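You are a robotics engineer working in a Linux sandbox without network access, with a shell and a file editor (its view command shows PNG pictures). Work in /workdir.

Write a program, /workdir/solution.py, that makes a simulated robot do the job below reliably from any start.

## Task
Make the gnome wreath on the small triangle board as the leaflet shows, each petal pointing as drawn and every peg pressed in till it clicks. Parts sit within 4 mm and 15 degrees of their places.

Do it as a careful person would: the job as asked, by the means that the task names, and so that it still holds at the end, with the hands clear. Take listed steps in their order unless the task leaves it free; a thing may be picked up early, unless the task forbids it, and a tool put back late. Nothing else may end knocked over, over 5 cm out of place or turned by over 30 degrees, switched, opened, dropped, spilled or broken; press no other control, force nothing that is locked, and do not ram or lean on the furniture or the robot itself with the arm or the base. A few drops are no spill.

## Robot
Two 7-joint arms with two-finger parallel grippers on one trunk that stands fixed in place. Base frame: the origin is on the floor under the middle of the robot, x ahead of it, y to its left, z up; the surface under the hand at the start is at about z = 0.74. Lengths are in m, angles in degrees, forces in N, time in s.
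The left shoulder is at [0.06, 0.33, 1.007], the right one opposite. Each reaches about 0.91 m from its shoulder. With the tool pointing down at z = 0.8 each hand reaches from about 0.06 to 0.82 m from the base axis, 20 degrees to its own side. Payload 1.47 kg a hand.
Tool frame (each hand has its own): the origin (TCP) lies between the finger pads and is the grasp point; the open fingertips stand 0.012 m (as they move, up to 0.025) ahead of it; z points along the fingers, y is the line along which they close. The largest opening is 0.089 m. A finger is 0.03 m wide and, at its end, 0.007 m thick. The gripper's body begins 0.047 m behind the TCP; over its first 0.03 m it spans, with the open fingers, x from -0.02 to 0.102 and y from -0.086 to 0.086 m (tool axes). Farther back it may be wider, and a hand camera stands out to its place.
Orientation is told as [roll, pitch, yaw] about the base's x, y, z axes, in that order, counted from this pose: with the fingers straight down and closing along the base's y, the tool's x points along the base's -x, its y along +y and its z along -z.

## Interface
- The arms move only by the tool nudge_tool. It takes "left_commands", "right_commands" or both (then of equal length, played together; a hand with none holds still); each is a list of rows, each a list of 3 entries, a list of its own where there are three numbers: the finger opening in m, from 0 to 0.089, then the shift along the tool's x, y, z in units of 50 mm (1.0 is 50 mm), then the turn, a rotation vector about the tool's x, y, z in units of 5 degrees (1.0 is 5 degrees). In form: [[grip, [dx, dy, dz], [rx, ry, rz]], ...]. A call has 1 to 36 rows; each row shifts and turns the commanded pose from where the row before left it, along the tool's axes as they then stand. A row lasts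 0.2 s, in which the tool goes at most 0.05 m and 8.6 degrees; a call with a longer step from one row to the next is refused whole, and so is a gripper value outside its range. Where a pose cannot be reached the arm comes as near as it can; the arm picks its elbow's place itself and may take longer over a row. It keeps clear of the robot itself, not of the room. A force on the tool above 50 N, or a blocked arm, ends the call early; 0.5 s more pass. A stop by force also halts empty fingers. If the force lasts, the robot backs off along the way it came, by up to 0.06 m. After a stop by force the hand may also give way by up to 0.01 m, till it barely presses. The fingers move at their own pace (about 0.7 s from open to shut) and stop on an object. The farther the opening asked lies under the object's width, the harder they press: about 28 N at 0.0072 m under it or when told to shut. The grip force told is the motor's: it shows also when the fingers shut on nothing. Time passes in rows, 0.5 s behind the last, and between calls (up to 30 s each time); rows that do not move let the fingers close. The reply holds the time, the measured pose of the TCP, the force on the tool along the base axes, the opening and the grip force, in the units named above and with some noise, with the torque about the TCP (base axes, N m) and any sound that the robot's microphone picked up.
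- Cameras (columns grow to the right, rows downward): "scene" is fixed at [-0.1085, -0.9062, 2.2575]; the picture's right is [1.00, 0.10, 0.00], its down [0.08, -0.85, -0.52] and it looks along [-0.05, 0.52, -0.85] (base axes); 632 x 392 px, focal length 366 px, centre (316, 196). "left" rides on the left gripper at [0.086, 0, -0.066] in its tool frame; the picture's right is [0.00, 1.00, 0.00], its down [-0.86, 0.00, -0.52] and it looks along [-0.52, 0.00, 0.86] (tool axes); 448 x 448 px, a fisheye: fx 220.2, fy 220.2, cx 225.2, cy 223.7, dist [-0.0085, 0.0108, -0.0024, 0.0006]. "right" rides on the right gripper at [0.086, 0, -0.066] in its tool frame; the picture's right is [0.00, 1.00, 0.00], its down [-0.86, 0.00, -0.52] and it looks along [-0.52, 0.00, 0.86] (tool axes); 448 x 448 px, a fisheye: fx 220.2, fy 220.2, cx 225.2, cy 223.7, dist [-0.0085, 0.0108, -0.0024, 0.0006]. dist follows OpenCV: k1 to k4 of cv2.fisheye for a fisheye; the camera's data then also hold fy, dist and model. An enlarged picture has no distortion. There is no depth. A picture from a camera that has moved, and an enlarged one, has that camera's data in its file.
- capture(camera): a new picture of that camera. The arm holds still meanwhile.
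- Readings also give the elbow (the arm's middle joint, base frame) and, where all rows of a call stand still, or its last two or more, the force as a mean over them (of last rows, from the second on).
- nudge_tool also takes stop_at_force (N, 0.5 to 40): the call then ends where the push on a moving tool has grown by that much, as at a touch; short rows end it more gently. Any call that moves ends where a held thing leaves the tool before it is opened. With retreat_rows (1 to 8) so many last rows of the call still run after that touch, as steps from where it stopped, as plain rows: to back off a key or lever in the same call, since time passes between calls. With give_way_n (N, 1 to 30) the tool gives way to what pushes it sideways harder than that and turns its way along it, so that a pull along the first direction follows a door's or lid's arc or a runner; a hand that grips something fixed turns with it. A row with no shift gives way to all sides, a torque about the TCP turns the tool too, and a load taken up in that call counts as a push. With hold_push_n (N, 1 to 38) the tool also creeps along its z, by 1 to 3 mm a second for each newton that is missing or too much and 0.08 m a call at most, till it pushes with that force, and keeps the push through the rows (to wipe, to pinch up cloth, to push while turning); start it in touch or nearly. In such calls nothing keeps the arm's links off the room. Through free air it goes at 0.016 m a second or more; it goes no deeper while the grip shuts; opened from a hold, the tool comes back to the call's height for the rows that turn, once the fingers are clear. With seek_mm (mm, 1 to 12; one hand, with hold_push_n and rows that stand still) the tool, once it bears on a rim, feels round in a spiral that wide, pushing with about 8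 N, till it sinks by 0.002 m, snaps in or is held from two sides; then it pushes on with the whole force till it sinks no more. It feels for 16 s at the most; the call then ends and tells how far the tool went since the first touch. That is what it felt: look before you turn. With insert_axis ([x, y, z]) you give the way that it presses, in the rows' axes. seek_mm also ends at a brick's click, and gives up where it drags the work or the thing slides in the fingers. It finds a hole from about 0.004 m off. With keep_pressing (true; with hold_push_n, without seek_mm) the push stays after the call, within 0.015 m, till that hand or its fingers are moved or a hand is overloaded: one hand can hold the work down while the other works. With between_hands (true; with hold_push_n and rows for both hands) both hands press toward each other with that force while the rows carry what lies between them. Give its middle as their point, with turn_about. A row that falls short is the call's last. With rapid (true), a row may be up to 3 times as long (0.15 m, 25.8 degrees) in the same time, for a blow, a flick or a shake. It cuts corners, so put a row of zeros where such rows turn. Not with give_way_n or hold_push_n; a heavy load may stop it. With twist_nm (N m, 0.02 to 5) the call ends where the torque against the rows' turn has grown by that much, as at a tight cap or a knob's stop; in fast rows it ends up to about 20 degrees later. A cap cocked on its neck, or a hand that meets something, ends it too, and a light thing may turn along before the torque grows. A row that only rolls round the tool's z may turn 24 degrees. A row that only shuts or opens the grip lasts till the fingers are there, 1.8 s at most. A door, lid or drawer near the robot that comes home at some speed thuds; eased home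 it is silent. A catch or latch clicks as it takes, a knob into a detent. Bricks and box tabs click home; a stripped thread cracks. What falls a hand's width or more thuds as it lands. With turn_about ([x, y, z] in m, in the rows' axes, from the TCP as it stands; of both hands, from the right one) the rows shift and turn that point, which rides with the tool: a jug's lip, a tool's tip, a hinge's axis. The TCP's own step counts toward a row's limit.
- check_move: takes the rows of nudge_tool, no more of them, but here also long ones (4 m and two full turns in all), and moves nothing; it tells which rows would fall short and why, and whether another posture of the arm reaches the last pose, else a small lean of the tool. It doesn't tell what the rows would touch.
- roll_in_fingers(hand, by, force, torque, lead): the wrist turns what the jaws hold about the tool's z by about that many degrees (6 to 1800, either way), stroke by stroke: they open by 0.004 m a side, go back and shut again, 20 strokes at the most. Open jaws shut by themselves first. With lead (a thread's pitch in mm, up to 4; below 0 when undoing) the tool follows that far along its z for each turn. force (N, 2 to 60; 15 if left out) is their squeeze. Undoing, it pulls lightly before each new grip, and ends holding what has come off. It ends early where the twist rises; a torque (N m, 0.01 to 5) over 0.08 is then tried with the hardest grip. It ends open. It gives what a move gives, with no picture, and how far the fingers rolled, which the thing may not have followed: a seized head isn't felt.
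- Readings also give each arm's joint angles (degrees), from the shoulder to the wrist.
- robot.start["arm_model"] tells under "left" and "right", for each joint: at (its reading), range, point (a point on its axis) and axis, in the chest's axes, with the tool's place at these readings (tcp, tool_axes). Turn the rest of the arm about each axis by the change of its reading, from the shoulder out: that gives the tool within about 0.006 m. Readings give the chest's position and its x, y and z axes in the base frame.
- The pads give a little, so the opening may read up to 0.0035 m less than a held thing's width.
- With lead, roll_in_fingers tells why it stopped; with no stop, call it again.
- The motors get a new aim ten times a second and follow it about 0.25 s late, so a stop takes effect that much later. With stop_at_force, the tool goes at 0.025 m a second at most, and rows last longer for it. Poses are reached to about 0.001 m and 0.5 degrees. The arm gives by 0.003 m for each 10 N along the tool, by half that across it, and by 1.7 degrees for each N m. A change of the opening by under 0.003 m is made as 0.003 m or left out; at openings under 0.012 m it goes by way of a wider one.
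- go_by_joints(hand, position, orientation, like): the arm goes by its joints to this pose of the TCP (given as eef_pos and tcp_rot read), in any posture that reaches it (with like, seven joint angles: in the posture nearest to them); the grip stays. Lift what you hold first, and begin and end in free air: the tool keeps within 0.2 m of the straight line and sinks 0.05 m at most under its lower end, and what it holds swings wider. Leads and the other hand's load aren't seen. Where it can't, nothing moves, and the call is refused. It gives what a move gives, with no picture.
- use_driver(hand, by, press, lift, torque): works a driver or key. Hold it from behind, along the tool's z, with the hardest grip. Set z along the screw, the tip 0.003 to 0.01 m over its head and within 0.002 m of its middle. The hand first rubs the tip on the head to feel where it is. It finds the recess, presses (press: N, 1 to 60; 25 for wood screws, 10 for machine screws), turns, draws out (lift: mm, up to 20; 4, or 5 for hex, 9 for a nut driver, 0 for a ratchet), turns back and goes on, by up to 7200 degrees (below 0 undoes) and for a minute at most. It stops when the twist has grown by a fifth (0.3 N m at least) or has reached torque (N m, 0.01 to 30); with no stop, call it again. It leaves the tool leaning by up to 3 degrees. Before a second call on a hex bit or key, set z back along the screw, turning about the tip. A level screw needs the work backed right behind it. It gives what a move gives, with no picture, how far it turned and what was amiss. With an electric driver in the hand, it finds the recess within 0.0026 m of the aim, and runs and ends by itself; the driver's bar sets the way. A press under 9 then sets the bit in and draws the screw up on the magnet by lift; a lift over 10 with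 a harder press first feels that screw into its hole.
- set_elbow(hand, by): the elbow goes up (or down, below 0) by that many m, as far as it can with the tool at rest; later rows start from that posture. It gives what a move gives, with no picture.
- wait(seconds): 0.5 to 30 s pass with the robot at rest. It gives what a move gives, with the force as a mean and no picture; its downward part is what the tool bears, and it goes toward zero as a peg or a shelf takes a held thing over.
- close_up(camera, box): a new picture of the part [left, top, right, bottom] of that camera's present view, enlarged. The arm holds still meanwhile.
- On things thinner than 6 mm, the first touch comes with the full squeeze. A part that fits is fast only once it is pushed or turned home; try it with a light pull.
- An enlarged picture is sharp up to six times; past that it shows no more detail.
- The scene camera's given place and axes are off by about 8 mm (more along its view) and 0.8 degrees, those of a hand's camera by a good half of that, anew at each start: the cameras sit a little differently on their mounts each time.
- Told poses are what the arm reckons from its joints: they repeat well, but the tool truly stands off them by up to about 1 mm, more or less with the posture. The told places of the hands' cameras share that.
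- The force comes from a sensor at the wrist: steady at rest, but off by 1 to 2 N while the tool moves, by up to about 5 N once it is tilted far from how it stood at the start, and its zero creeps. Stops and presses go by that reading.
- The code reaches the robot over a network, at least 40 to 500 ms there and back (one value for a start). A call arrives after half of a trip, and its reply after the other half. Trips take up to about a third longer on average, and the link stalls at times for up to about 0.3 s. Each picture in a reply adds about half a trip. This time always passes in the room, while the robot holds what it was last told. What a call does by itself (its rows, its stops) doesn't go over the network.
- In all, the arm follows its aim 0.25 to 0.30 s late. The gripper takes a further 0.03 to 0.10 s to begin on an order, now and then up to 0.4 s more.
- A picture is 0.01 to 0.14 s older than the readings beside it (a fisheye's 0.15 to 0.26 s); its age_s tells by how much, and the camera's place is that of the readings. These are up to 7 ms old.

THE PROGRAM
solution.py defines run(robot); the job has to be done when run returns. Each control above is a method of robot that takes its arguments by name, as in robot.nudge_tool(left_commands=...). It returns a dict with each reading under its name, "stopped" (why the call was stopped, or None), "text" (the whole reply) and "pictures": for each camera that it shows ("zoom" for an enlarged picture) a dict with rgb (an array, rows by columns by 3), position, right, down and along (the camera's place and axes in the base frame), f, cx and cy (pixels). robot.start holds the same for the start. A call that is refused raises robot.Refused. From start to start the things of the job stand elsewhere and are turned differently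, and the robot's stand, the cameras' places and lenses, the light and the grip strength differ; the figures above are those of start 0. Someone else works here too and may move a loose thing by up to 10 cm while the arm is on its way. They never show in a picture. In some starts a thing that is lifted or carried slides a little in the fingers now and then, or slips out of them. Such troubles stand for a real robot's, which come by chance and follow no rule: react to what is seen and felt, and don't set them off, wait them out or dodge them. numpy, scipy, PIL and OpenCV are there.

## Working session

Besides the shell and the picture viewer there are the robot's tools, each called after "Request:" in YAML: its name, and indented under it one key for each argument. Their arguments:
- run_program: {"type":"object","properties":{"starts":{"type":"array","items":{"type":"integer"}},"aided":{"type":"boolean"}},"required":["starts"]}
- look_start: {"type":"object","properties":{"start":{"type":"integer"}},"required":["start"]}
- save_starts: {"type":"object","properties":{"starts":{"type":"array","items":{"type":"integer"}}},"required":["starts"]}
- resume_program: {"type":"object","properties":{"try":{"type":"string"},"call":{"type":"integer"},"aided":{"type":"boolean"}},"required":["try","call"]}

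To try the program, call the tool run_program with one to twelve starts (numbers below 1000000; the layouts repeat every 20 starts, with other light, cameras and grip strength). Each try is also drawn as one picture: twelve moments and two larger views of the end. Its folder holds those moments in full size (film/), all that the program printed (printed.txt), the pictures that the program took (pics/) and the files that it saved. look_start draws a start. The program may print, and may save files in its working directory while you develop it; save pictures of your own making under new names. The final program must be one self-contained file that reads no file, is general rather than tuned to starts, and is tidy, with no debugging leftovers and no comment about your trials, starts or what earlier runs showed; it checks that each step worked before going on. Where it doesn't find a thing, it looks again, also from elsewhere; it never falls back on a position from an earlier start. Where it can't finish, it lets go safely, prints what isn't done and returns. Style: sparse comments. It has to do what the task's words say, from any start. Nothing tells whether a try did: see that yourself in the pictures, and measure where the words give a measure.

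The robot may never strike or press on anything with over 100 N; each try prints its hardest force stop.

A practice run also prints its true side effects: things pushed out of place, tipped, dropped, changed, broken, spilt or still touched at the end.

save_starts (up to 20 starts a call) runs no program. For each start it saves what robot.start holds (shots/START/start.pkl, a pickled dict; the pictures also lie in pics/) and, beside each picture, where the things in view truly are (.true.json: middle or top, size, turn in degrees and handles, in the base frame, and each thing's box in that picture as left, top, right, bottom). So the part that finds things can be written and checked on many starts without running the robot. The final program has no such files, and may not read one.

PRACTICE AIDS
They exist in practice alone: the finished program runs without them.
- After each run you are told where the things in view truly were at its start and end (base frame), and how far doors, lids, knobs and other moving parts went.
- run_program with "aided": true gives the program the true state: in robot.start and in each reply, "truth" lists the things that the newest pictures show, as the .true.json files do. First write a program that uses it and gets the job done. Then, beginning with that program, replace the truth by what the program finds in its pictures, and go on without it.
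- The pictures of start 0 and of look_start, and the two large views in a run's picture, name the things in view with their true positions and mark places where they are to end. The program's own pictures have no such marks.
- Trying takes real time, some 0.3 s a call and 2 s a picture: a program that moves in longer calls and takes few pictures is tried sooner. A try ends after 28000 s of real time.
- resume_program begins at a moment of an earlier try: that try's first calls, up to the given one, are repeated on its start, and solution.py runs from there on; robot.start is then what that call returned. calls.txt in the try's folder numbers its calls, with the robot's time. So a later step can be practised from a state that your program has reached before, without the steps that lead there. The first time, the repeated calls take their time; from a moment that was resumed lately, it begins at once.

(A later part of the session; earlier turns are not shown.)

```bash
cd /workdir && cat src/a_core.py src/b_shapes.py src/c_arm.py
```

```text
"""Builds the gnome wreath: finds the kit and its parts with the hand cameras, plans grasps and
hand-overs against a model of the table, and presses each peg in until it clicks."""
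from collections import namedtuple
from functools import cached_property, lru_cache

import cv2
import numpy as np
from scipy import ndimage
from scipy.optimize import least_squares
from scipy.sparse import coo_matrix
from scipy.sparse.csgraph import connected_components
from scipy.spatial import ConvexHull, cKDTree
from scipy.spatial.transform import Rotation

MM = 0.001
DEG = np.pi / 180
X, Y, Z = np.eye(3)


# ---------------------------------------------------------------- geometry

def unit(v):
    return v / (np.linalg.norm(v, axis=-1, keepdims=True) + 1e-12)


def rot(v):
    return cv2.Rodrigues(np.asarray(v, float))[0]


def rotvec(R):
    return cv2.Rodrigues(np.ascontiguousarray(R[:3, :3]))[0].ravel()


def pose(R=None, p=(0, 0, 0)):
    T = np.eye(4)
    T[:3, 3] = p
    if R is not None:
        T[:3, :3] = R
    return T


def shift(p):
    return pose(None, p)


def twist(v):
    """Pose from a shift and a rotation vector."""
    return pose(rot(v[3:6]), v[:3])


def inv(T):
    return pose(T[:3, :3].T, -T[:3, :3].T @ T[:3, 3])


def apply(T, points):
    return np.asarray(points) @ T[:3, :3].T + T[:3, 3]


def between(a, b):
    """The smallest rotation vector that turns direction a into b."""
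    axis = np.cross(a, b)
    if np.linalg.norm(axis) < 1e-9:
        axis = np.cross(a, X if abs(a[0]) < 0.9 else Y)
    return unit(axis) * np.arccos(np.clip(a @ b, -1, 1))


def angle(a, b):
    return np.arccos(np.clip(unit(a) @ unit(b), -1, 1))


def wrap(a):
    return (a + np.pi) % (2 * np.pi) - np.pi


def heading(yaw):
    return np.array([np.cos(yaw), np.sin(yaw), 0.0])


TOOL_DOWN = np.diag([-1.0, 1.0, -1.0])


def tool_rotation(yaw, lean=(0, 0, 0)):
    return rot(lean) @ rot(Z * yaw) @ TOOL_DOWN


def yaw_and_lean(R):
    lean = between(-Z, R[:3, 2])
    flat = rot(-lean) @ R[:3, :3] @ TOOL_DOWN
    return np.arctan2(flat[1, 0], flat[0, 0]), lean


def from_rpy(rpy):
    r, p, y = np.radians(rpy)
    return rot(Z * y) @ rot(Y * p) @ rot(X * r) @ TOOL_DOWN


def to_rpy(R):
    M = R[:3, :3] @ TOOL_DOWN
    return np.degrees([np.arctan2(M[2, 1], M[2, 2]), -np.arcsin(np.clip(M[2, 0], -1, 1)),
                       np.arctan2(M[1, 0], M[0, 0])]).tolist()


# ---------------------------------------------------------------- shapes

def across(axis):
    u = unit(np.cross(axis, X if abs(axis[0]) < 0.9 else Y))
    return u, np.cross(axis, u)


def directions(count):
    """Unit vectors spread evenly over the sphere."""
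    z = 1 - (2 * np.arange(count) + 1) / count
    turn = np.arange(count) * np.pi * (3 - np.sqrt(5))
    return np.c_[np.sqrt(1 - z * z) * np.cos(turn), np.sqrt(1 - z * z) * np.sin(turn), z]


def thin_out(points, spacing):
    return points[np.unique(np.round(points / spacing), axis=0, return_index=True)[1]]


def box(xs, ys, zs):
    return np.array([(x, y, z) for x in xs for y in ys for z in zs], float)


def lathe(*rings, sides=16, at=(0, 0)):
    """Corners of a body of revolution about z, from (height, radius) pairs."""
    turn = np.arange(sides) * 2 * np.pi / sides
    return np.vstack([np.c_[at[0] + r * np.cos(turn), at[1] + r * np.sin(turn), np.full(sides, z)] for z, r in rings])


# How each colour stands out from the wood and the table, in the tones of View.tones.
WHITE, RED, BLUE, PEACH = (0.45, -1.0, -1.7), (0.0, 1.5, -0.5), (0.0, -1.2, -1.0), (0.0, 2.0, -2.0)


class Solid:
    """A union of convex pieces, each given by its corners in millimetres."""

    def __init__(self, *pieces, contrasts=None):
        self.contrasts = np.array(contrasts or [WHITE] * len(pieces))
        self.hulls = [ConvexHull(piece * MM) for piece in pieces]
        self.pieces = [hull.points[hull.vertices] for hull in self.hulls]
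        self.corners = np.vstack(self.pieces)
        self.middle = (self.corners.min(0) + self.corners.max(0)) / 2
        self.radius = np.linalg.norm(self.corners - self.middle, axis=1).max()
        planes = [np.unique(hull.equations.round(7), axis=0) for hull in self.hulls]
        self.firsts = np.cumsum([0] + [len(p) for p in planes[:-1]])
        self.normals, self.offsets = np.vstack(planes)[:, :3], np.vstack(planes)[:, 3:]

    def distance(self, points):
        """How far the points lie outside, at least; below zero inside."""
        return np.maximum.reduceat(self.normals @ points.T + self.offsets, self.firsts).min(0)

    def entry(self, eye, points):
        """Where the rays from the eye enter, as a share of the way to the points."""
        closing = self.normals @ (points - eye).T
        share = -(self.normals @ eye[:, None] + self.offsets) / np.where(closing == 0, 1e-12, closing)
        enters = np.maximum.reduceat(np.where(closing < 0, share, 0), self.firsts)
        leaves = np.minimum.reduceat(np.where(closing < 0, np.inf, share), self.firsts)
        return np.where((enters < leaves) & (enters > 0), enters, np.inf).min(0)

    def outline(self, eye, spacing):
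        """Points of the silhouette seen from the eye, their outward normals and their contrasts."""
        axis = unit(self.middle - eye)
        plane = np.array(across(axis)).T
        points, normals = [], []
        for corners in self.pieces:
            flat = (corners - eye) @ plane / ((corners - eye) @ axis)[:, None]
            order = cv2.convexHull(flat.astype(np.float32), returnPoints=False)[:, 0]
            sides = np.roll(corners[order], -1, 0) - corners[order]
            lengths = np.linalg.norm(np.cross(sides, axis), axis=1)
            marks = np.arange(min(spacing, lengths.sum()) / 2, lengths.sum(), spacing)
            k = np.searchsorted(np.cumsum(lengths), marks)
            points.append(corners[order][k] + sides[k] * (1 - (np.cumsum(lengths)[k] - marks) / lengths[k])[:, None])
            normals.append(unit(np.cross(sides[k], points[-1] - eye)))
        contrasts = np.repeat(self.contrasts, [len(p) for p in points], axis=0)
        points, normals = np.vstack(points), np.vstack(normals)
        free = np.isinf(self.entry(eye, points + 0.6 * MM * normals))
        return points[free], normals[free], contrasts[free]

    @cached_property
    def skin(self):
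        """Points all over the surface."""
        corners = np.vstack([hull.points[hull.simplices] for hull in self.hulls])
        areas = np.linalg.norm(np.cross(corners[:, 1] - corners[:, 0], corners[:, 2] - corners[:, 0]), axis=1) / 2
        chance = np.random.default_rng(0)
        picks = chance.choice(len(areas), int(areas.sum() / (1.5 * MM) ** 2), p=areas / areas.sum())
        points = np.einsum('ij,ijk->ik', chance.dirichlet([0.7] * 3, len(picks)), corners[picks])
        points = thin_out(np.vstack([self.corners, points]), 3 * MM)
        return points[self.distance(points) > -0.5 * MM]


def fingertip(width):
    """How far the fingertips stand ahead of the TCP at this opening."""
    return np.sqrt(0.055 ** 2 - (width / 2 - 0.0078) ** 2) - 0.030


@lru_cache(maxsize=None)
def gripper_at(millimetres):
    w, tip = millimetres / 2, fingertip(millimetres * MM) / MM
    finger = [box((-16, 16), (w, w + 7.5), (tip - 40, tip)),
              box((-9, 9), (w, w + 14.5), (tip - 40, tip - 9)),
              np.vstack([box((-16, 16), (w + 4, w + 20), (tip - 53, tip - 39)),
                         box((-16, 16), (4, 58 + 0.63 * w), (-62, -42))])]
    return Solid(*finger, *[piece * [1, -1, 1] for piece in finger],
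                 box((-21, 21), (-46, 46), (-130, -47)), box((0, 112), (-32, 32), (-110, -58)),
                 box((-59, -20), (-20, 20), (-126, -84)), box((-45, 45), (-48, 48), (-300, -105)))


def gripper(width):
    return gripper_at(int(round(width / MM)))


# ---------------------------------------------------------------- arms

FULL_OPEN = 0.089
STILL = [0.0, 0.0, 0.0]


class Kinematics:
    def __init__(self, model, chest):
        self.zero = np.radians(model['at'])
        self.limits = np.radians(model['range'])
        self.points = apply(chest, model['point'])
        self.axes = unit(np.array(model['axis']) @ chest[:3, :3].T)
        self.tool = chest @ pose(rot(rotvec(np.array(model['tool_axes']).T)), model['tcp'])
        self.shoulder = self.points[0]

    def forward(self, q):
        R, t = np.eye(3), np.zeros(3)
        points, axes = np.empty((7, 3)), np.empty((7, 3))
        for k in range(7):
            points[k], axes[k] = R @ self.points[k] + t, R @ self.axes[k]
            R = R @ rot(self.axes[k] * (q[k] - self.zero[k]))
            t = points[k] - R @ self.points[k]
        return pose(R, t) @ self.tool, points, axes

    def solve(self, goal, q, steps=25):
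        """Joint angles near q that reach the goal, or None."""
        for _ in range(steps):
            T, points, axes = self.forward(q)
            error = np.r_[goal[:3, 3] - T[:3, 3], 0.3 * rotvec(goal[:3, :3] @ T[:3, :3].T)]
            if np.linalg.norm(error) < MM:
                return q
            J = np.r_[np.cross(axes, T[:3, 3] - points).T, 0.3 * axes.T]
            step = J.T @ np.linalg.solve(J @ J.T + 4e-4 * np.eye(6), error)
            q = q + step * min(1.0, 0.5 / np.abs(step).max())
            q[:6] = np.clip(q[:6], self.limits[:6, 0] + 0.1, self.limits[:6, 1] - 0.1)
        return None


class Arm:
    def __init__(self, hands, side):
        self.hands, self.side = hands, side
        self.sign = 1 if side == 'left' else -1
        start = hands.robot.start
        chest = pose(np.array(start['chest axes']).T, start['chest position'])
        self.kin = Kinematics(start['arm_model'][side], chest)
        self.mount = CAMERA_MOUNT
        self.opening = FULL_OPEN
        self.read(start)
        self.aim = self.T
        self.home_q = self.q

    @property
    def other(self):
        return self.hands.left if self.side == 'right' else self.hands.right

    def read(self, reply):
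        self.T = pose(from_rpy(reply[self.side + '_tcp_rot']), reply[self.side + '_eef_pos'])
        self.q = np.radians(reply[self.side + '_joint angles'])
        self.width = reply[self.side + '_grip_width']
        self.force = np.array(reply[self.side + '_force'])

    def path(self, goal, step, turn):
        """Poses on the straight way to the goal, rolling the way that the wrist allows."""
        (yaw0, lean0), (yaw1, lean1) = yaw_and_lean(self.aim), yaw_and_lean(goal)
        p0, p1 = self.aim[:3, 3], goal[:3, 3]

        def way(roll, count):
            return [pose(tool_rotation(yaw0 + s * roll, lean0 + s * (lean1 - lean0)), p0 + s * (p1 - p0))
                    for s in np.arange(1, count + 1) / count]

        roll = wrap(yaw1 - yaw0)
        if abs(roll) > 10 * DEG or np.linalg.norm(p1 - p0) > 0.15:
            q = self.q
            for T in way(roll, 6):
                solved = self.kin.solve(T, q)
                q = q if solved is None else solved
            if abs(q[6]) > 190 * DEG:
                roll -= 2 * np.pi * np.sign(q[6]) * self.sign
        sweep = np.hypot(roll, np.linalg.norm(lean1 - lean0))
        return way(roll, int(np.ceil(max(np.linalg.norm(p1 - p0) / step, sweep / turn, 1))))

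    def rows(self, poses):
        rows, last = [], self.aim
        for T in poses:
            step = inv(last) @ T
            rows.append([self.opening, (step[:3, 3] / 0.05).tolist(), (rotvec(step) / (5 * DEG)).tolist()])
            last = T
        return rows

    def play(self, poses, **options):
        """Sends the poses as rows; tells whether they all ran and were reached."""
        for k in range(0, len(poses), 36):
            reply = self.hands.call('nudge_tool', **{self.side + '_commands': self.rows(poses[k:k + 36])}, **options)
            self.aim = poses[k:k + 36][-1]
            if reply['stopped'] or 'out of reach' in reply['text'] or 'hold_push_n' in options:
                self.aim = self.T
                if reply['stopped'] or not self.is_at(poses[k:k + 36][-1]):
                    return False
        return True

    def is_at(self, T, distance=3 * MM, turn=2 * DEG):
        error = inv(self.T) @ T
        return np.linalg.norm(error[:3, 3]) < distance and np.linalg.norm(rotvec(error)) < turn

    def move(self, goal, step=0.04, turn=8 * DEG, rest=0, **options):
        return self.play(self.path(goal, step, turn) + [goal] * rest, **options)

    def set_opening(self, opening):
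        self.opening = float(np.clip(opening, 0, FULL_OPEN))
        return self.play([self.aim] * 3)

    def look(self, target, radius):
        """An enlarged picture of what lies within radius of the target."""
        q = apply(inv(self.T @ self.mount), target)
        lens = self.hands.robot.start['pictures'][self.side]
        middle = lens['f'] * angle(q, Z) * unit(q[:2]) + [lens['cx'], lens['cy']]
        size = np.array(lens['rgb'].shape[1::-1])
        half = np.clip(lens['f'] * np.arctan(radius / np.linalg.norm(q)), 38, 135)
        middle = np.clip(middle, half, size - half)
        box = [int(v) for v in np.r_[middle - half, middle + half]]
        reply = self.hands.call('close_up', camera=self.side, box=box)
        hands = [(arm.T, arm.width) for arm in (self, self.other)]
        return View(reply['pictures']['zoom'], self.side, self.T, self.mount, hands)

    def facing(self, target, yaw, distance, slant, lean=(0, 0, 0)):
        """The tool pose that puts the target this far from the camera, slant off the tool's axis."""
        R = tool_rotation(yaw, lean)
        seen = CAMERA_MOUNT[:3, 3] + distance * np.array([-np.sin(slant), 0, np.cos(slant)])
        return pose(R, target - R @ seen)

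    def bearing(self, point):
        d = point - self.kin.shoulder
        return np.arctan2(d[1], d[0])


class Hands:
    def __init__(self, robot):
        self.robot = robot
        self.clicks = 0
        self.left, self.right = Arm(self, 'left'), Arm(self, 'right')

    def __iter__(self):
        return iter((self.left, self.right))

    def call(self, control, **arguments):
        reply = getattr(self.robot, control)(**arguments)
        if 'left_eef_pos' in reply:
            for arm in self:
                arm.read(reply)
        self.clicks += any(sound in str(reply.get('heard')) for sound in ('snap', 'click'))
        return reply
```

```bash
cd /workdir && cat src/d_camera.py src/e_track.py src/f_models.py src/g_scan.py
```

```text
# ---------------------------------------------------------------- cameras

CAMERA_MOUNT = pose(np.array([Y, [-0.8557, 0, -0.5175], [-0.5175, 0, 0.8557]]).T, [0.086, 0, -0.066])


class View:
    """An undistorted picture from a hand's camera, with both hands as they stood."""

    def __init__(self, picture, side, tool, mount, hands, cast=(0, 0, 0)):
        self.rgb = np.ascontiguousarray(picture['rgb'])
        self.f = picture['f']
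        self.centre = np.array([picture['cx'], picture['cy']]) - 0.5
        self.side, self.tool, self.hands, self.cast = side, tool, hands, cast
        self.size = np.array(self.rgb.shape[1::-1])
        self.set_mount(mount)

    def set_mount(self, mount):
        self.T = self.tool @ mount
        self.eye = self.T[:3, 3]

    def local(self, points):
        return (points - self.eye) @ self.T[:3, :3]

    def project(self, points):
        q = self.local(points)
        return self.f * q[..., :2] / np.maximum(q[..., 2:], 1e-3) + self.centre

    def rays(self, pixels):
        q = (np.asarray(pixels) - self.centre) / self.f
        return np.concatenate([q, np.ones_like(q[..., :1])], axis=-1) @ self.T[:3, :3].T

    def on_level(self, pixels, z):
        d = self.rays(pixels)
        return self.eye + d * (z - self.eye[2]) / np.minimum(d[..., 2:], -1e-3)

    @cached_property
    def tones(self):
        """Brightness, red over green and green over blue, all as logarithms."""
        logs = np.log(cv2.GaussianBlur(self.rgb.astype(np.float32), (0, 0), 0.8) + 8)
        return (logs @ [[0.2, 1, 0], [0.4, -1, 1], [0.4, 0, -1]] - self.cast).astype(np.float32)

    def sample(self, picture, points):
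        pixels = self.project(points).astype(np.float32).reshape(len(points), -1, 2)
        values = cv2.remap(picture, pixels, None, cv2.INTER_LINEAR, borderMode=cv2.BORDER_REPLICATE)
        return values.reshape(points.shape[:-1] + picture.shape[2:])

    def holds(self, pixels, margin=0):
        return np.all((pixels >= margin) & (pixels <= self.size - 1 - margin), axis=-1)


def dark_dots(view, diameter):
    """Middles of the dark dots of about this many pixels across on a pale grey ground."""
    smooth = cv2.GaussianBlur(view.rgb.astype(np.float32), (0, 0), 0.7)
    size = 2 * int(diameter * 1.1) + 3
    ground = cv2.morphologyEx(smooth, cv2.MORPH_CLOSE, cv2.getStructuringElement(cv2.MORPH_ELLIPSE, (size, size)))
    depth = 1 - smooth[..., 2] / (ground[..., 2] + 1)
    labels, _ = ndimage.label((depth > 0.3) & (ground[..., 2] > 0.7 * ground[..., 0]) & (ground[..., 2] > 35))
    dots = []
    for k, (rows, cols) in enumerate(ndimage.find_objects(labels)):
        blob = labels[rows, cols] == k + 1
        if not 0.12 * diameter ** 2 < blob.sum() < 2.5 * diameter ** 2 or blob.mean() < 0.5:
            continue
        top, left = max(rows.start - 2, 0), max(cols.start - 2, 0)
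        weight = np.clip((depth[top:rows.stop + 2, left:cols.stop + 2] - 0.12) / 0.35, 0, 1)
        row, col = ndimage.center_of_mass(weight)
        dots.append((left + col, top + row))
    return np.array(dots).reshape(-1, 2)


def match_pattern(points, pattern, tolerance):
    """The level pose that lays the most pattern points on the points, and how many it lays."""
    found, model = points[:, 0] + 1j * points[:, 1], pattern[:, 0] + 1j * pattern[:, 1]
    i, j = np.triu_indices(len(found), 1)
    a, b = np.nonzero(np.abs(model[:, None] - model) > 0.07)
    m, n = np.nonzero(np.abs(np.abs(found[i] - found[j])[:, None] - np.abs(model[a] - model[b])) < tolerance)
    if not len(m):
        return None, 0
    turn = np.exp(1j * np.angle((found[j] - found[i])[m] / (model[b] - model[a])[n]))
    origin = (found[i] + found[j])[m] / 2 - turn * (model[a] + model[b])[n] / 2
    laid = origin[:, None] + turn[:, None] * model
    miss = cKDTree(points[:, :2]).query(np.stack([laid.real, laid.imag], -1), distance_upper_bound=tolerance)[0]
    k = np.argmin(np.minimum(miss, tolerance).sum(1))
    T = pose(rot(Z * np.angle(turn[k])), [origin[k].real, origin[k].imag, points[0, 2]])
    return T, int((miss[k] < tolerance).sum())


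def colour_cast(views, board):
    """The tint that a camera gives the grey board."""
    spots = apply(board, np.array([(x, y, 0) for x in range(-30, 31, 10) for y in range(-130, 60, 10)]) * MM)
    tones = [view.sample(view.tones, spots[None])[0, view.holds(view.project(spots))] for view in views]
    return np.median(np.vstack(tones), axis=0) * [0, 1, 1]


# ---------------------------------------------------------------- fitting a shape to pictures

def in_sight(view, points, screens):
    """Which points the picture shows, past the hands and the screens (pairs of solid and pose)."""
    seen = view.holds(view.project(points), 3)
    way = np.linalg.norm(points - view.eye, axis=1)
    for solid, T in [(gripper(width), T) for T, width in view.hands] + screens:
        back = inv(T)
        seen &= solid.entry(apply(back, view.eye), apply(back, points)) > 1 - 1.5 * MM / way
    return seen


def nearest_edges(view, points, normals, contrasts, span):
    """How far along each normal the likeliest edge lies, and how clear it is."""
    pixel = np.median(np.linalg.norm(view.project(points + MM * normals) - view.project(points), axis=1))
    step = max(0.7 / pixel, 0.35) * MM
    marks = np.arange(-int(span / step) - 2, int(span / step) + 3) * step
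    along = np.cross(normals, unit(points - view.eye))[:, None] * np.array([[-2], [0], [2]]) * step
    tones = view.sample(view.tones, (points[:, None] + along)[:, :, None] + normals[:, None, None] * marks[:, None])
    change = np.gradient(tones.mean(1), axis=1)
    rise = np.maximum(-np.einsum('ijk,ik->ij', change, contrasts), 0) + 0.35 * np.linalg.norm(change, axis=-1)
    rise -= np.linalg.norm(tones[:, 2] - tones[:, 0], axis=-1) / 8
    rise *= 0.5 * MM / step
    before, here, after = rise[:, :-2], rise[:, 1:-1], rise[:, 2:]
    peaks = np.where((here >= before) & (here > after), np.maximum(here - 0.005, 0), 0)
    best = np.arange(len(points)), (peaks * np.exp(-(marks[1:-1] / span) ** 2)).argmax(1)
    fine = (after - before)[best] / np.maximum(2 * (2 * here - before - after)[best], 1e-6)
    return marks[1:-1][best[1]] + step * np.clip(fine, -1, 1), peaks[best] / (peaks[best] + 0.03)


def outline_edges(solid, T, views, screens, span):
    found = [np.zeros((0, 8))]
    for view in views:
        points, normals, contrasts = solid.outline(apply(inv(T), view.eye), 2 * MM)
        points, normals = apply(T, points), normals @ T[:3, :3].T
        seen = in_sight(view, points + MM * normals, screens)
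        if seen.any():
            offsets, clear = nearest_edges(view, points[seen], normals[seen], contrasts[seen], span)
            found.append(np.c_[points[seen], normals[seen], offsets, clear])
    found = np.vstack(found)
    return found[:, :3], found[:, 3:6], found[:, 6], found[:, 7]


def track(solid, T, views, screens, spans=(4, 3, 2, 1.5, 1.5), stiffness=None):
    """The pose near T whose outline lies on the pictures' edges, and how well it does (0 to 1)."""
    stiffness = np.diag([0.3] * 3 + [3e-5] * 3) if stiffness is None else stiffness
    start, pivot = T, apply(T, solid.middle)
    total, score = np.zeros(6), 0.0
    for span in np.array(spans) * MM:
        points, normals, offsets, clear = outline_edges(solid, T, views, screens, span)
        if len(points) < 12:
            return start, 0.0
        J = np.c_[normals, np.cross(points - pivot - total[:3], normals)]
        step = np.zeros(6)
        for softness in (1, 0.5, 0.3, 0.25):
            weights = clear / (1 + ((offsets - J @ step) / (softness * span)) ** 2) ** 2
            step = np.linalg.solve(J.T * weights @ J + stiffness, J.T * weights @ offsets - stiffness @ total)
        score = np.mean(clear * np.exp(-((offsets - J @ step) / MM) ** 2))
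        T = shift(pivot + total[:3]) @ twist(step) @ shift(-pivot - total[:3]) @ T
        total += step
    return T, score


# ---------------------------------------------------------------- the kit and its parts
# Sizes are in millimetres. The board's frame has its origin on top, between the brim's holes,
# with y toward the tip. A part's frame has its origin at the foot, with the peg along -z.

TABLE = -22.2 * MM
PEG = 11 * MM
LEAF_ROOT, LEAF_TIP = np.array([6.5, 0, 15.1]), np.array([84.0, 0, 49.0])
LEAF_AXIS = unit(LEAF_TIP - LEAF_ROOT)
LEAF_NORMAL = np.cross(LEAF_AXIS, Y)


def peg(x=0):
    return lathe((-11.2, 0.7), (-7.7, 3), (2, 3), sides=12, at=(x, 0))


def ball(radius, height):
    return directions(140) * radius * 1.008 + height * Z


def petal(colour):
    sections = [(0, 7, 3), (0.22, 15.5, 3.8), (0.36, 19.5, 4.2), (0.5, 21.5, 4.1), (0.64, 20, 3.8),
                (0.78, 15.5, 2.7), (0.9, 8.6, 1.5), (1, 1.2, 0.5)]
    ring = lathe((0, 1), sides=8)
    leaf = np.vstack([LEAF_ROOT + s * (LEAF_TIP - LEAF_ROOT) + ring[:, :1] * wide * Y + ring[:, 1:2] * thick * LEAF_NORMAL
                      for s, wide, thick in sections])
    return Solid(lathe((0, 8.5), (22.6, 8.5)), leaf, peg(), contrasts=[colour, colour, WHITE])


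def snowflake():
    arm = box((-2.7, 2.7), (0, 24), (0.8, 3.6))
    twigs = [box((-1.9, 1.9), (0, 7.4), (0.8, 3.6)) @ rot(Z * side).T + 15 * Y for side in (-1, 1)]
    blue = [piece @ rot(Z * k * 60 * DEG).T for k in range(6) for piece in [arm] + twigs]
    knob = lathe((1, 7.3), (10.5, 7.3), (14, 6.3), (16.8, 3.6), (17.8, 0.1))
    return Solid(*blue, knob, peg(), contrasts=[BLUE] * 18 + [WHITE] * 2)


def brim():
    body = np.vstack([box((-82.5, 82.5), (-12, 12), (35, 34)), box((-83.5, 83.5), (-15.5, 15.5), (6, 30)),
                      box((-79, 79), (-12, 12), (0, 1))])
    return Solid(body, peg(-40), peg(40))


SOLIDS = {
    'white petal': petal(WHITE),
    'red petal': petal(RED),
    'brim': brim(),
    'nose': Solid(ball(20.8, 20.5), peg(), contrasts=[PEACH, WHITE]),
    'pompom': Solid(ball(19.4, 24), lathe((0, 6), (10, 6)), peg()),
    'snowflake': snowflake(),
}


def seat(x, y, z=0, turn=0):
    return pose(rot(Z * turn * DEG), np.array([x, y, z]) * MM)


# The leaflet's steps, in their order.
STEPS = (
    [('white petal', seat(x, y, turn=-90)) for x, y in
     ((0, -146), (44, -134), (-44, -134), (88, -121), (-88, -121), (22, -94), (-22, -94), (66, -81), (-66, -81))]
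    + [('brim', seat(0, 0)), ('nose', seat(0, -43))]
    + [('white petal', seat(x, -41, turn=-90)) for x in (54, -54)]
    + [('red petal', seat(x, y, turn=90)) for x, y in ((23, 75), (-23, 75), (0, 35), (46, 35), (-46, 35))]
    + [('pompom', seat(0, 182)), ('snowflake', seat(0, 0, 35))])

HOLES = np.array([T[:3, 3] for kind, T in STEPS if kind not in ('brim', 'snowflake')] + [X * 0.04, X * -0.04])

HOLDERS = (
    [('white petal', seat(x, -259.8, 1, -90)) for x in range(-135, 136, 54)]
    + [('white petal', seat(x, -366.8, 1, -90)) for x in range(-108, 109, 54)]
    + [('red petal', seat(x, 336, 1, 90)) for x in range(-120, 121, 60)]
    + [('brim', seat(55, 270.5, 1)), ('nose', seat(-105, 270.5, 1)),
       ('pompom', seat(-110, 193, 1)), ('snowflake', seat(110, 193, 1))])

BOARD = Solid(np.vstack([lathe((-13, 10), (0, 10), at=at) for at in ((118, -150.6), (-118, -150.6), (7, 188), (-7, 188))]))

RACKS = Solid(
    box((-164.5, 164.5), (-451, 428), (-22, -13)),
    box((-148, 148), (-273, -247), (-13, 1)), box((-148, 148), (-298.5, -292), (-13, 27.5)),
    box((-121, 121), (-380, -354), (-13, 1)), box((-121, 121), (-405.5, -399), (-13, 27.5)),
    box((-133, 133), (323, 349), (-13, 1)), box((-133, 133), (368, 374.5), (-13, 27.5)),
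    box((-125, 125), (257.5, 284), (-13, 1)),
    box((-123, -97), (180, 206), (-13, 1)), box((97, 123), (180, 206), (-13, 1)))


def has_colour(kind, tones):
    red, yellow = tones[..., 1], tones[..., 2]
    if kind == 'red petal':
        return red > 0.7
    if kind == 'snowflake':
        return (red < -0.08) & (yellow < -0.04)
    if kind == 'nose':
        return (red > 0.12) & (red < 0.6) & (red - yellow > -0.07)
    return (np.abs(red) < 0.13) & (np.abs(yellow) < 0.2)


# ---------------------------------------------------------------- finding things

def edge_map(view, level, cell, low, high):
    """The picture's edge directions as laid on a level plane, and that map's corner."""
    height = view.eye[2] - level
    low = np.maximum(np.minimum(low, view.eye[:2] + 1.5 * (low - view.eye[:2])), view.eye[:2] - height)
    high = np.minimum(np.maximum(high, view.eye[:2] + 1.5 * (high - view.eye[:2])), view.eye[:2] + height)
    if np.any(high - low < 10 * cell):
        return None
    spots = np.dstack(np.meshgrid(np.arange(low[0], high[0], cell), np.arange(low[1], high[1], cell), [level]))
    soft = cv2.GaussianBlur(view.tones, (0, 0), 0.4 * cell * view.f / height)
    flat = view.sample(soft @ np.float32([[1, 0], [0, 1.2], [0, 1.2]]), spots)
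    slopes = np.dstack([cv2.Sobel(flat, -1, 1, 0), cv2.Sobel(flat, -1, 0, 1)]) / np.float32(8 * cell / MM)
    size = np.linalg.norm(slopes, axis=-1) + 1e-6
    peak = cv2.dilate(size, np.ones((5, 5), np.uint8))
    seen = view.holds(view.project(spots), 2) & (np.linalg.norm(spots - view.eye, axis=-1) < 1.42 * height)
    slopes *= (seen * (size / peak) ** 2 / np.hypot(size, 0.025))[..., None]
    return slopes, np.dstack([(slopes ** 2).sum(-1), seen]).astype(np.float32), low


def edge_cloud(views, low, high, table, cell):
    """Points in space where the pictures agree on an edge: a sweep of level planes."""
    maps = [(view.eye, edge_map(view, table, cell, low, high)) for view in views]
    size = np.ceil((high - low) / cell).astype(int)
    best, heights = np.zeros((2, size[1], size[0]), np.float32)
    for z in table + np.arange(-1.5, 85, 1.5) * MM:
        total, tally = np.zeros((size[1], size[0], 4), np.float32), np.zeros((size[1], size[0], 2), np.float32)
        for eye, (slopes, counts, corner) in (entry for entry in maps if entry[1]):
            scale = (eye[2] - table) / (eye[2] - z)
            offset = (eye[:2] + scale * (low - eye[:2]) - corner) / cell
            first = np.clip(-offset / scale, 0, size).astype(int)
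            last = np.clip((counts.shape[1::-1] - offset) / scale, 0, size).astype(int)
            if np.all(last > first):
                M = np.c_[scale * np.eye(2), offset + scale * first]
                for source, target in ((slopes, total), (counts, tally)):
                    target[first[1]:last[1], first[0]:last[0]] += cv2.warpAffine(
                        source, M, (last - first).tolist(), flags=cv2.INTER_LINEAR | cv2.WARP_INVERSE_MAP)
        pairs = tally[..., 1] * (tally[..., 1] - 1)
        agreement = cv2.GaussianBlur((np.einsum('ijk,ijk->ij', total, total) - tally[..., 0]) / (pairs + 4), (0, 0), 0.8)
        heights[agreement > best] = z
        best = np.maximum(best, agreement)
    rows, cols = np.nonzero(best > 0.2)
    return np.c_[low[0] + cell * cols, low[1] + cell * rows, heights[rows, cols]]


def clumps(points, gap, least):
    """The groups of at least so many points that hang together, the largest first."""
    pairs = cKDTree(points).query_pairs(gap, output_type='ndarray')
    links = coo_matrix((np.ones(len(pairs)), pairs.T), shape=(len(points),) * 2)
    labels = connected_components(links, directed=False)[1]
    counts = np.bincount(labels)
    return [points[labels == k] for k in np.argsort(-counts) if counts[k] >= least]


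@lru_cache(maxsize=None)
def outlines(solid):
    """The solid's silhouette from every side, padded to one length, with weights."""
    sides = directions(250)
    found = [solid.outline(solid.middle + 0.25 * side, solid.radius / 10)[0] - solid.middle for side in sides]
    count = max(map(len, found))
    return (sides, np.array([np.resize(points, (count, 3)) for points in found]),
            np.array([np.arange(count) < len(points) for points in found]))


def guesses(solid, cloud, table, starts):
    """Poses whose silhouettes from above lie along the cloud, the best first."""
    cell, chance = 2 * MM, np.random.default_rng(len(cloud))
    low = cloud.min(0) - 0.02
    grid = np.full(np.ceil((cloud.max(0) + 0.02 - low) / cell).astype(int), -1)
    grid[tuple(((cloud - low) / cell).astype(int).T)] = np.arange(len(cloud))
    nearest = grid[tuple(ndimage.distance_transform_edt(grid < 0, return_distances=False, return_indices=True))]
    sides, shapes, valid = outlines(solid)
    seeds = cloud[chance.integers(len(cloud), size=60)]
    seeds = np.array([cloud[np.linalg.norm(cloud - seed, axis=1) < solid.radius].mean(0) for seed in seeds])
    p = seeds[chance.integers(60, size=starts)] + chance.normal(0, 4 * MM, (starts, 3))
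    R = Rotation.from_quat(chance.normal(size=(starts, 4))).as_matrix()
    for k, soft in enumerate(np.geomspace(8 * MM, 1.8 * MM, 18)):
        side = (R[:, 2] @ sides.T).argmax(1)
        points = shapes[side] @ R.transpose(0, 2, 1) + p[:, None]
        cells = np.clip(((points - low) / cell).astype(int), 0, np.array(grid.shape) - 1)
        pull = cloud[nearest[cells[..., 0], cells[..., 1], cells[..., 2]]] - points
        match = valid[side] / (1 + (pull ** 2).sum(-1) / soft ** 2)
        sunk = np.maximum(table - (points[..., 2]).min(1), 0)
        merit = (match - 0.45 * valid[side]).sum(1) - sunk / MM
        weights = (match ** 2 / (match ** 2).sum(1, keepdims=True))[..., None]
        centre = (weights * points).sum(1)
        arms = points - centre[:, None]
        spread = (weights * arms).transpose(0, 2, 1) @ arms
        inertia = np.trace(spread, axis1=1, axis2=2)[:, None, None] * np.eye(3) - spread + 1e-6 * np.eye(3)
        turn = np.linalg.solve(inertia, (weights * np.cross(arms, pull)).sum(1)[..., None])[..., 0]
        step = Rotation.from_rotvec(1.5 * turn).as_matrix()
        R, p = step @ R, (step @ (p - centre)[..., None])[..., 0] + centre + 1.5 * (weights * pull).sum(1)
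        keep = np.argsort(-merit)[:len(p) // 2 if k in (3, 7) else len(p)]
        R, p = R[keep], p[keep]
    return [pose(r, middle - r @ solid.middle) for r, middle in zip(R, p)]


def alike(solid, A, B, tolerance):
    """Whether the solid fills much the same space at both poses."""
    probes = np.vstack([piece[[0, len(piece) // 2, -1]] for piece in solid.pieces])
    return solid.distance(apply(inv(B) @ A, probes)).max() < tolerance


def colour_share(kind, T, views, screens):
    """How much of what the pictures show at this pose has the part's colour."""
    points = apply(T, SOLIDS[kind].skin[::5])
    votes = [[False]]
    for view in views:
        seen = points[in_sight(view, points, screens)]
        if len(seen):
            votes.append(has_colour(kind, view.sample(view.tones, seen[None])[0]))
    return np.concatenate(votes).mean()
```

```bash
cd /workdir && cat data.py cal_all.py data2.py st2.py fitdims.py src/dev_log.py src/dev_collect2.py src/dev_tab.py
```

```text
import pickle,glob,json,sys,numpy as np,cv2
def load_src(*names, g=None):
    g = g if g is not None else {}
    for n in names: exec(compile(open('/workdir/src/%s.py'%n).read(),n,'exec'),g)
    return g
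def path(s):
    return glob.glob('/workdir/runs/01[0-2]_start%d/data.pkl'%s)[0]
def raw(s): return pickle.load(open(path(s),'rb'))
def grid(ims,n,s=None):
    out=[]
    for i in ims:
        if s:
            k=s/max(i.shape[:2]);i=cv2.resize(i,None,fx=k,fy=k,interpolation=cv2.INTER_AREA if k<1 else cv2.INTER_CUBIC)
            o=np.zeros((s,s,3),np.uint8);o[:i.shape[0],:i.shape[1]]=i[:s,:s];i=o
        out.append(i)
    while len(out)%n: out.append(out[0]*0)
    return np.vstack([np.hstack(out[i:i+n]) for i in range(0,len(out),n)])
def save(im,name='a'): cv2.imwrite('/workdir/tmp/%s.png'%name,im[...,::-1] if im.ndim==3 else im)
from data import *
from kit0 import KIT
load_src('a_core','b_shapes','d_camera','e_track','f_models','g_scan',g=globals())
def V(d,m=None): return View(d,d['side'],d['tool'],d['mount'] if m is None else m,d['hands'])
def level(x): return pose(rot(Z*x[3]),x[:3])
def calib(vs,B,yawprior=0.002):
    dots=[dark_dots(v,6.5*MM*v.f/np.linalg.norm(v.eye-B[:3,3])) for v in vs]
    x=np.r_[np.zeros(6),B[:3,3],0]
    for it,tol in enumerate((18,10,4,2)):
        O=[]
        for v,u in zip(vs,dots):
            d,j=cKDTree(v.on_level(u,x[8])).query(apply(level(x[6:]),HOLES)); ok=d<tol*MM; O.append((np.nonzero(ok)[0],u[j[ok]]))
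        def res(x):
            out=[]
            for v,(j,u) in zip(vs,O):
                v.set_mount(CAMERA_MOUNT@twist(x[:6])); out.append((v.project(apply(level(x[6:]),HOLES[j]))-u).ravel())
            return np.concatenate(out+[x[:3]/0.02,x[3:6]/0.05,np.full(30,x[9]/yawprior)])
        s=least_squares(res,x,loss='soft_l1',f_scale=0.3,x_scale=1e-3); x=s.x; res(x)
    return s,O
if __name__=='__main__':
    R={}
    for s in range(20):
        d=raw(s)
        for side in('left','right'):
            r,O=calib([V(c) for c in d['cal'] if c['side']==side],d['board']);R[s,side]=r
            print(s,side,[len(o[0]) for o in O],'rms %.2f'%np.sqrt(np.mean(r.fun**2)),np.round(r.x*1000,1).tolist())
    pickle.dump({k:(CAMERA_MOUNT@twist(r.x[:6]),level(r.x[6:])) for k,r in R.items()},open('cals.pkl','wb'))
from cal_all import *
import os,time
S2=[1,2,4,6,9,10,12,13,15,17,18,19]
def raw2(s): return pickle.load(open('/workdir/runs/014_start%d/data.pkl'%s,'rb'))
if not os.path.exists('cals2.pkl'):
    R={}
    for s in S2:
        d=raw2(s)
        for side in('left','right'):
            r,O=calib([V(c) for c in d['cal']+d['survey'] if c['side']==side],d['board'],10);R[s,side]=r
            print(s,side,sum([len(o[0]) for o in O]),'rms %.2f'%np.sqrt(np.mean(r.fun**2)),np.round(r.x*1000,1).tolist())
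    pickle.dump({k:(CAMERA_MOUNT@twist(r.x[:6]),level(r.x[6:])) for k,r in R.items()},open('cals2.pkl','wb'))
CAL2=pickle.load(open('cals2.pkl','rb'));CAL=pickle.load(open('cals.pkl','rb'))
@lru_cache(None)
def cast(s,side,new):
    m,B=(CAL2 if new else CAL)[s,side]
    return colour_cast([V(c,m) for c in (raw2 if new else raw)(s)['cal'] if c['side']==side],B)
def views2(s,ds): return [View(d,d['side'],d['tool'],CAL2[s,d['side']][0],d['hands'],cast(s,d['side'],1)) for d in ds]
def views(s,ds): return [View(d,d['side'],d['tool'],CAL[s,d['side']][0],d['hands'],cast(s,d['side'],0)) for d in ds]
from fitdims import *
def show(P,lo,hi,tab,cell=.001):
    n=np.ceil((hi-lo)/cell).astype(int)+2;im=np.zeros((n[1],n[0],3),np.uint8)
    col=cv2.applyColorMap(np.clip((P[:,2]-tab)/.085*235+20,0,255).astype(np.uint8)[None],cv2.COLORMAP_TURBO)[0,:,::-1]
    u=((P[:,:2]-lo)/cell+.5).astype(int)
    for a in(0,1):
        for b in(0,1): im[u[:,1]+a,u[:,0]+b]=col
    return im
if __name__=='__main__':
    ims=[];C={}
    for s in S2:
        vs=views2(s,raw2(s)['survey']);B=CAL2[s,'left'][1];t=time.time()
        lo,hi=B[:2,3]-[.22,.56],B[:2,3]+[.36,.56]
        P=edge_cloud(vs,lo,hi,B[2,3]+TABLE,.00125);C[s]=P;print(s,len(P),time.time()-t)
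        Q=apply(inv(B),P);k=(RACKS.distance(Q)>2.5*MM)&(BOARD.distance(Q)>2.5*MM)&(Q[:,2]>TABLE+2*MM)
        if s in(4,2,18): ims.append(show(np.vstack(clumps(P[k],.003,15)),lo,hi,B[2,3]+TABLE))
    save(np.hstack(ims));pickle.dump(C,open('clouds.pkl','wb'))
from data2 import *
def draw(v,items,k=2,crop=None,sp=1.0,screens=None):
    im=cv2.resize(np.clip(255*(v.rgb/255.)**0.8,0,255).astype(np.uint8),None,fx=k,fy=k,interpolation=cv2.INTER_CUBIC)
    for it in items:
        solid,T=it[:2]
        p,n,_=solid.outline(apply(inv(T),v.eye),sp*MM);p=apply(T,p)
        if screens is not None: p=p[in_sight(v,p+n@T[:3,:3].T*MM,screens)]
        for u in (v.project(p)+.5)*k-.5: cv2.circle(im,(int(u[0]*16),int(u[1]*16)),10,it[2] if len(it)>2 else (0,255,0),-1,cv2.LINE_AA,4)
    if crop:
        solid,T=items[0][:2];c=apply(T,solid.middle);u=v.project(c)*k;r=int(k*np.linalg.norm(v.project(c+crop*np.array(across(unit(c-v.eye))))-v.project(c),axis=1).mean())
        im=cv2.getRectSubPix(im,(2*r,2*r),(float(u[0]),float(u[1])))
    return im
def fit(make,p0,cases,spans=(3,2,1.5,1.2),free_pose=True,prior=.3,screens=lambda c:[],tints=None):
    """cases: list of [T,views]; joint shape+pose fit on tangent planes"""
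    p=np.array(p0,float)
    for span in spans:
        S=Solid(*make(p),contrasts=tints);obs=[]
        for c in cases:
            if free_pose: c[0],sc=track(S,c[0],c[1],screens(c),(span,))
            P,N,t,w=outline_edges(S,c[0],c[1],screens(c),span*MM)
            Pl=apply(inv(c[0]),P);Nl=N@c[0][:3,:3]
            k=np.argmin([np.abs((q@Nl.T).max(0)-(Pl*Nl).sum(1))+np.maximum((Pl@h.equations[:,:3].T+h.equations[:,3]).max(1),0) for q,h in zip(S.pieces,S.hulls)],0)
            obs.append((Pl,Nl,t,w,k))
        def sup(p):
            Q=make(p);return [np.choose(k,[(q@Nl.T).max(0) for q in Q]) for Pl,Nl,t,w,k in obs]
        s0=sup(p);D=[sup(p+.1*e) for e in np.eye(len(p))]
        n=len(p)+6*len(cases);rows=[];b=[];W=[]
        for i,(Pl,Nl,t,w,k) in enumerate(obs):
            J=np.zeros((len(t),n));J[:,:len(p)]=np.array([(d[i]-s0[i])/.1 for d in D]).T
            if free_pose: J[:,len(p)+6*i:len(p)+6*i+6]=np.c_[Nl,np.cross(Pl,Nl)*30]
            rows.append(J);b.append(t/MM);W.append(w)
        J=np.vstack(rows);b=np.concatenate(b);W=np.concatenate(W);x=np.zeros(n)
        for so in (1,.5,.3,.3):
            w=W/(1+((b-J@x)/(so*span))**2)**2;x=np.linalg.solve(J.T*w@J+prior*np.eye(n),J.T*w@b)
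        p=p+x[:len(p)]
        for i,c in enumerate(cases):
            y=x[len(p)+6*i:len(p)+6*i+6];c[0]=c[0]@twist(np.r_[y[:3]*MM,y[3:]*.03])
    print(np.round(p,1).tolist(),'score %.2f'%np.mean(W*np.exp(-(b-J@x)**2)))
    return p
def truth(s):
    return json.load(open(glob.glob('shots/%d/pics/*scene*.true.json'%s)[0]))


import pickle, time
LOG = open('log.txt', 'w')
def log(*a):
    print(*a, file=LOG, flush=True)
_call = Hands.call
NCALL = [0]
def _logged(self, control, **k):
    t0 = time.time()
    r = _call(self, control, **k)
    NCALL[0] += 1
    side = k.get('hand') or k.get('camera') or ('left' if 'left_commands' in k else 'right')
    extra = {a: v for a, v in r.items() if not any(a.endswith(e) for e in ('_eef_pos', '_tcp_rot', '_force', '_torque', '_grip_width', '_joint angles', '_elbow', 'mean force')) and a not in ('text', 't', 'pictures', 'truth', 'chest position', 'chest axes', 'stopped') and 'allow' not in a}
    opts = {a: v for a, v in k.items() if not a.endswith('commands') and a not in ('hand', 'camera', 'position', 'orientation', 'like')}
    if control == 'check_move':
        log('   #%d check' % NCALL[0], side[0], r['text'][:300].replace('\n', ' | '))
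    elif control == 'close_up':
        log('   #%d pic' % NCALL[0], side[0], '%.1fs' % (time.time() - t0))
    else:
        log('   #%d' % NCALL[0], r.get('t'), control[:5], side[0], len(k.get(side + '_commands', [])), opts or '', r.get(side + '_eef_pos'), r.get(side + '_tcp_rot'), 'F', r.get(side + '_force'), 'w', r.get(side + '_grip_width'),
            'q', [int(v) for v in r.get(side + '_joint angles', [])], extra or '', '%.1fs' % (time.time() - t0))
    return r
Hands.call = _logged
def dump(name, obj):
    def plain(o):
        if isinstance(o, View):
            return dict(view=True, rgb=o.rgb, f=o.f, cx=o.centre[0] + .5, cy=o.centre[1] + .5, side=o.side, tool=o.tool, mount=inv(o.tool) @ o.T, hands=o.hands)
        if isinstance(o, dict): return {k: plain(v) for k, v in o.items()}
        if isinstance(o, (list, tuple)): return [plain(v) for v in o]
        return o
    pickle.dump(plain(obj), open(name + '.pkl', 'wb'))
HOLES = np.array([(-44,-134,0),(0,-146,0),(44,-134,0),(-88,-121,0),(88,-121,0),(-22,-94,0),(22,-94,0),(-66,-81,0),(66,-81,0),(-54,-41,0),(0,-43,0),(54,-41,0),(-40,0,0),(40,0,0),(-46,35,0),(0,35,0),(46,35,0),(-23,75,0),(23,75,0),(0,182,0)])*MM
def over(a, eyes):
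    now = yaw_and_lean(a.aim)[0]
    best = None
    for turn in np.arange(0, 271, 30) * DEG:
        yaw = a.sign * turn
        Ts = [pose(tool_rotation(yaw), e - tool_rotation(yaw) @ CAMERA_MOUNT[:3, 3]) for e in eyes]
        d = np.array([np.linalg.norm((T[:3, 3] - a.kin.shoulder)[:2]) for T in Ts])
        cost = 20 * max(0, d.max() - 0.62) + 20 * max(0, 0.28 - d.min()) + 0.2 * abs(wrap(yaw - now)) + 0.05 * abs(turn - 2)
        if best is None or cost < best[0]: best = cost, Ts
    for T in best[1]:
        r = (T[:3, 3] - a.kin.shoulder) * [1, 1, 0]; d = np.linalg.norm(r)
        if d > 0.665: T[:3, 3] -= r * (1 - 0.665 / d)
    return best[1]
def run(robot):
    H = Hands(robot); L, R = H
    key = np.array(robot.start['left_eef_pos'] + robot.start['right_eef_pos'])
    s = min(TAB, key=lambda s: np.abs(key - TAB[s][0]).sum())
    out = dict(layout=s, cal=[], survey=[], close=[], start=robot.start)
    def park(a): a.move(pose(tool_rotation(a.sign * 45 * DEG), [0.36, a.sign * 0.45, 1.05]))
    park(R)
    L.move(pose(tool_rotation(0), [0.47, 0.03, 1.06]), rest=2)
    v = L.look(np.array([0.46, 0.0, 0.762]), 0.25); out['first'] = v
    d = dark_dots(v, 6.5 * MM * v.f / 0.36)
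    B, n = match_pattern(v.on_level(d, 0.762), HOLES, 5 * MM)
    log('board', len(d), n, B[:3, 3]); out['board'] = B
    for a in (L, R):
        T = B[:3, 3]; az = a.bearing(T); out_ax = np.cross(heading(az), Z)
        for turn, lean in ((0, 0 * Z), (90, heading(az) * 25 * DEG), (90, -heading(az) * 25 * DEG), (180, out_ax * 30 * DEG)):
            a.move(a.facing(T, az + a.sign * (turn + 20) * DEG, 0.24, 15 * DEG, lean), rest=2)
            out['cal'].append(a.look(T, 0.16))
        for k, x in enumerate((0.21, 0.09, -0.03, -0.15)):
            ys = np.arange(4) * 0.13 + (0.0 if k % 2 else 0.065)
            eyes = [apply(B, [x, a.sign * y, 0.28]) for y in (ys[::-1] if k % 2 else ys)]
            for T in over(a, eyes):
                a.move(T, rest=2)
                e = (a.T @ a.mount)[:3, 3]
                out['survey'].append(a.look(e - Z * 0.28, 0.3))
        for name, x, y in TAB[s][1]:
            if (name == 'white') != (a is R): continue
            P = np.array([x + 0.006, y - 0.007, 0.76]); vs = []
            for T in over(a, [P + 0.2 * Z + 0.08 * heading(k * 60 * DEG + 0.3) for k in range(6)]):
                a.move(T, rest=2)
                vs.append(a.look(P, 0.11 if name == 'brim' else 0.08))
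            out['close'].append((name, P, vs))
        park(a)
    dump('data', out)
TAB={0: ([0.3842, 0.0771, 1.0888, 0.3889, -0.2508, 1.0498], [('white', 0.343, -0.216), ('white', 0.667, -0.236), ('red', 0.665, 0.361), ('pompom', 0.38, 0.195), ('nose', 0.38, 0.268), ('brim', 0.54, 0.268), ('flake', 0.597, 0.193), ('red', 0.43, 0.37), ('white', 0.463, -0.3)]), 1: ([0.4402, 0.1423, 1.0198, 0.4197, -0.1953, 1.0581], [('white', 0.694, -0.328), ('nose', 0.428, 0.21), ('brim', 0.67, 0.265)]), 2: ([0.39, 0.0367, 1.101, 0.4838, -0.3339, 1.0147], [('white', 0.548, -0.258), ('white', 0.462, -0.268), ('white', 0.627, -0.342), ('red', 0.301, 0.374), ('red', 0.599, 0.335)]), 3: ([0.3673, 0.1351, 1.0883, 0.3618, -0.1504, 1.0892], [('white', 0.654, -0.354), ('white', 0.549, -0.142), ('red', 0.664, 0.443)]), 4: ([0.3836, 0.0771, 1.0905, 0.4361, -0.2497, 1.0573], [('white', 0.599, -0.399), ('white', 0.579, -0.251), ('red', 0.581, 0.403), ('nose', 0.315, 0.14), ('pompom', 0.612, 0.215), ('flake', 0.565, 0.265)]), 5: ([0.4498, 0.1087, 1.0197, 0.3726, -0.2748, 1.0745], [('white', 0.539, -0.227), ('white', 0.583, -0.373), ('white', 0.335, -0.2), ('red', 0.551, 0.401), ('flake', 0.575, 0.275)]), 6: ([0.3794, 0.0943, 1.0704, 0.3839, -0.2585, 1.0556], [('white', 0.529, -0.261), ('white', 0.66, -0.448), ('red', 0.709, 0.285)]), 7: ([0.442, 0.1374, 0.994, 0.5503, -0.2535, 0.999], [('white', 0.535, -0.238), ('white', 0.415, -0.167), ('white', 0.547, -0.364), ('red', 0.275, 0.492)]), 8: ([0.4435, 0.1304, 1.0248, 0.379, -0.2653, 1.0908], [('white', 0.291, -0.3), ('white', 0.475, -0.257), ('white', 0.583, -0.454), ('flake', 0.612, 0.2)]), 9: ([0.4994, 0.0201, 1.0944, 0.3643, -0.2852, 1.0862], [('white', 0.307, -0.257), ('white', 0.575, -0.451), ('red', 0.281, 0.375), ('red', 0.448, 0.33), ('red', 0.52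, 0.36)]), 10: ([0.4624, 0.0153, 1.0379, 0.4022, -0.4991, 1.0466], [('white', 0.33, -0.311), ('white', 0.547, -0.33), ('white', 0.555, -0.496), ('red', 0.609, 0.261), ('nose', 0.31, 0.125)]), 11: ([0.3816, 0.0887, 1.083, 0.3851, -0.3197, 1.0544], [('white', 0.53, -0.261), ('white', 0.696, -0.314), ('white', 0.653, -0.455), ('red', 0.658, 0.315)]), 12: ([0.4374, 0.15, 1.035, 0.4336, -0.1618, 0.9914], [('white', 0.433, -0.153), ('white', 0.654, -0.358), ('red', 0.604, 0.423), ('pompom', 0.66, 0.28)]), 13: ([0.497, 0.3542, 1.0324, 0.5066, -0.0891, 1.0054], [('white', 0.621, -0.298), ('white', 0.634, -0.188), ('white', 0.372, -0.112), ('red', 0.275, 0.464), ('red', 0.614, 0.445), ('flake', 0.612, 0.343)]), 14: ([0.3914, 0.0254, 1.095, 0.4853, -0.3461, 1.0278], [('white', 0.567, -0.353), ('white', 0.58, -0.444), ('red', 0.594, 0.267)]), 15: ([0.4107, 0.2139, 1.0292, 0.5872, -0.3009, 1.0079], [('white', 0.358, -0.152), ('white', 0.438, -0.221), ('white', 0.516, -0.168), ('white', 0.619, -0.278), ('white', 0.262, -0.33), ('white', 0.505, -0.273), ('red', 0.565, 0.444)]), 16: ([0.4621, -0.0242, 1.0416, 0.3579, -0.2929, 1.101], [('white', 0.34, -0.298), ('white', 0.459, -0.308), ('white', 0.579, -0.459), ('red', 0.583, 0.236), ('nose', 0.578, 0.132)]), 17: ([0.3594, 0.1558, 1.0981, 0.4375, -0.153, 1.0577], [('white', 0.291, -0.175), ('white', 0.576, -0.232), ('white', 0.517, -0.165), ('white', 0.396, -0.157), ('white', 0.623, -0.32), ('red', 0.295, 0.497), ('red', 0.597, 0.412)]), 18: ([0.463, -0.0102, 1.0352, 0.4314, -0.5024, 1.0071], [('white', 0.438, -0.32), ('white', 0.343, -0.307), ('white', 0.581, -0.465), ('white', 0.498, -0.427), ('red', 0.543, 0.271), ('flake', 0.572, 0.166)]), 19: ([0.372, 0.1239, 1.0871, 0.3505, -0.1746, 1.0976], [('white', 0.445, -0.259), ('white', 0.628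, -0.252), ('white', 0.716, -0.369), ('red', 0.674, 0.304), ('flake', 0.71, 0.182)])}

TAB[12][1][-1]=('pompom',0.295,0.04)
```

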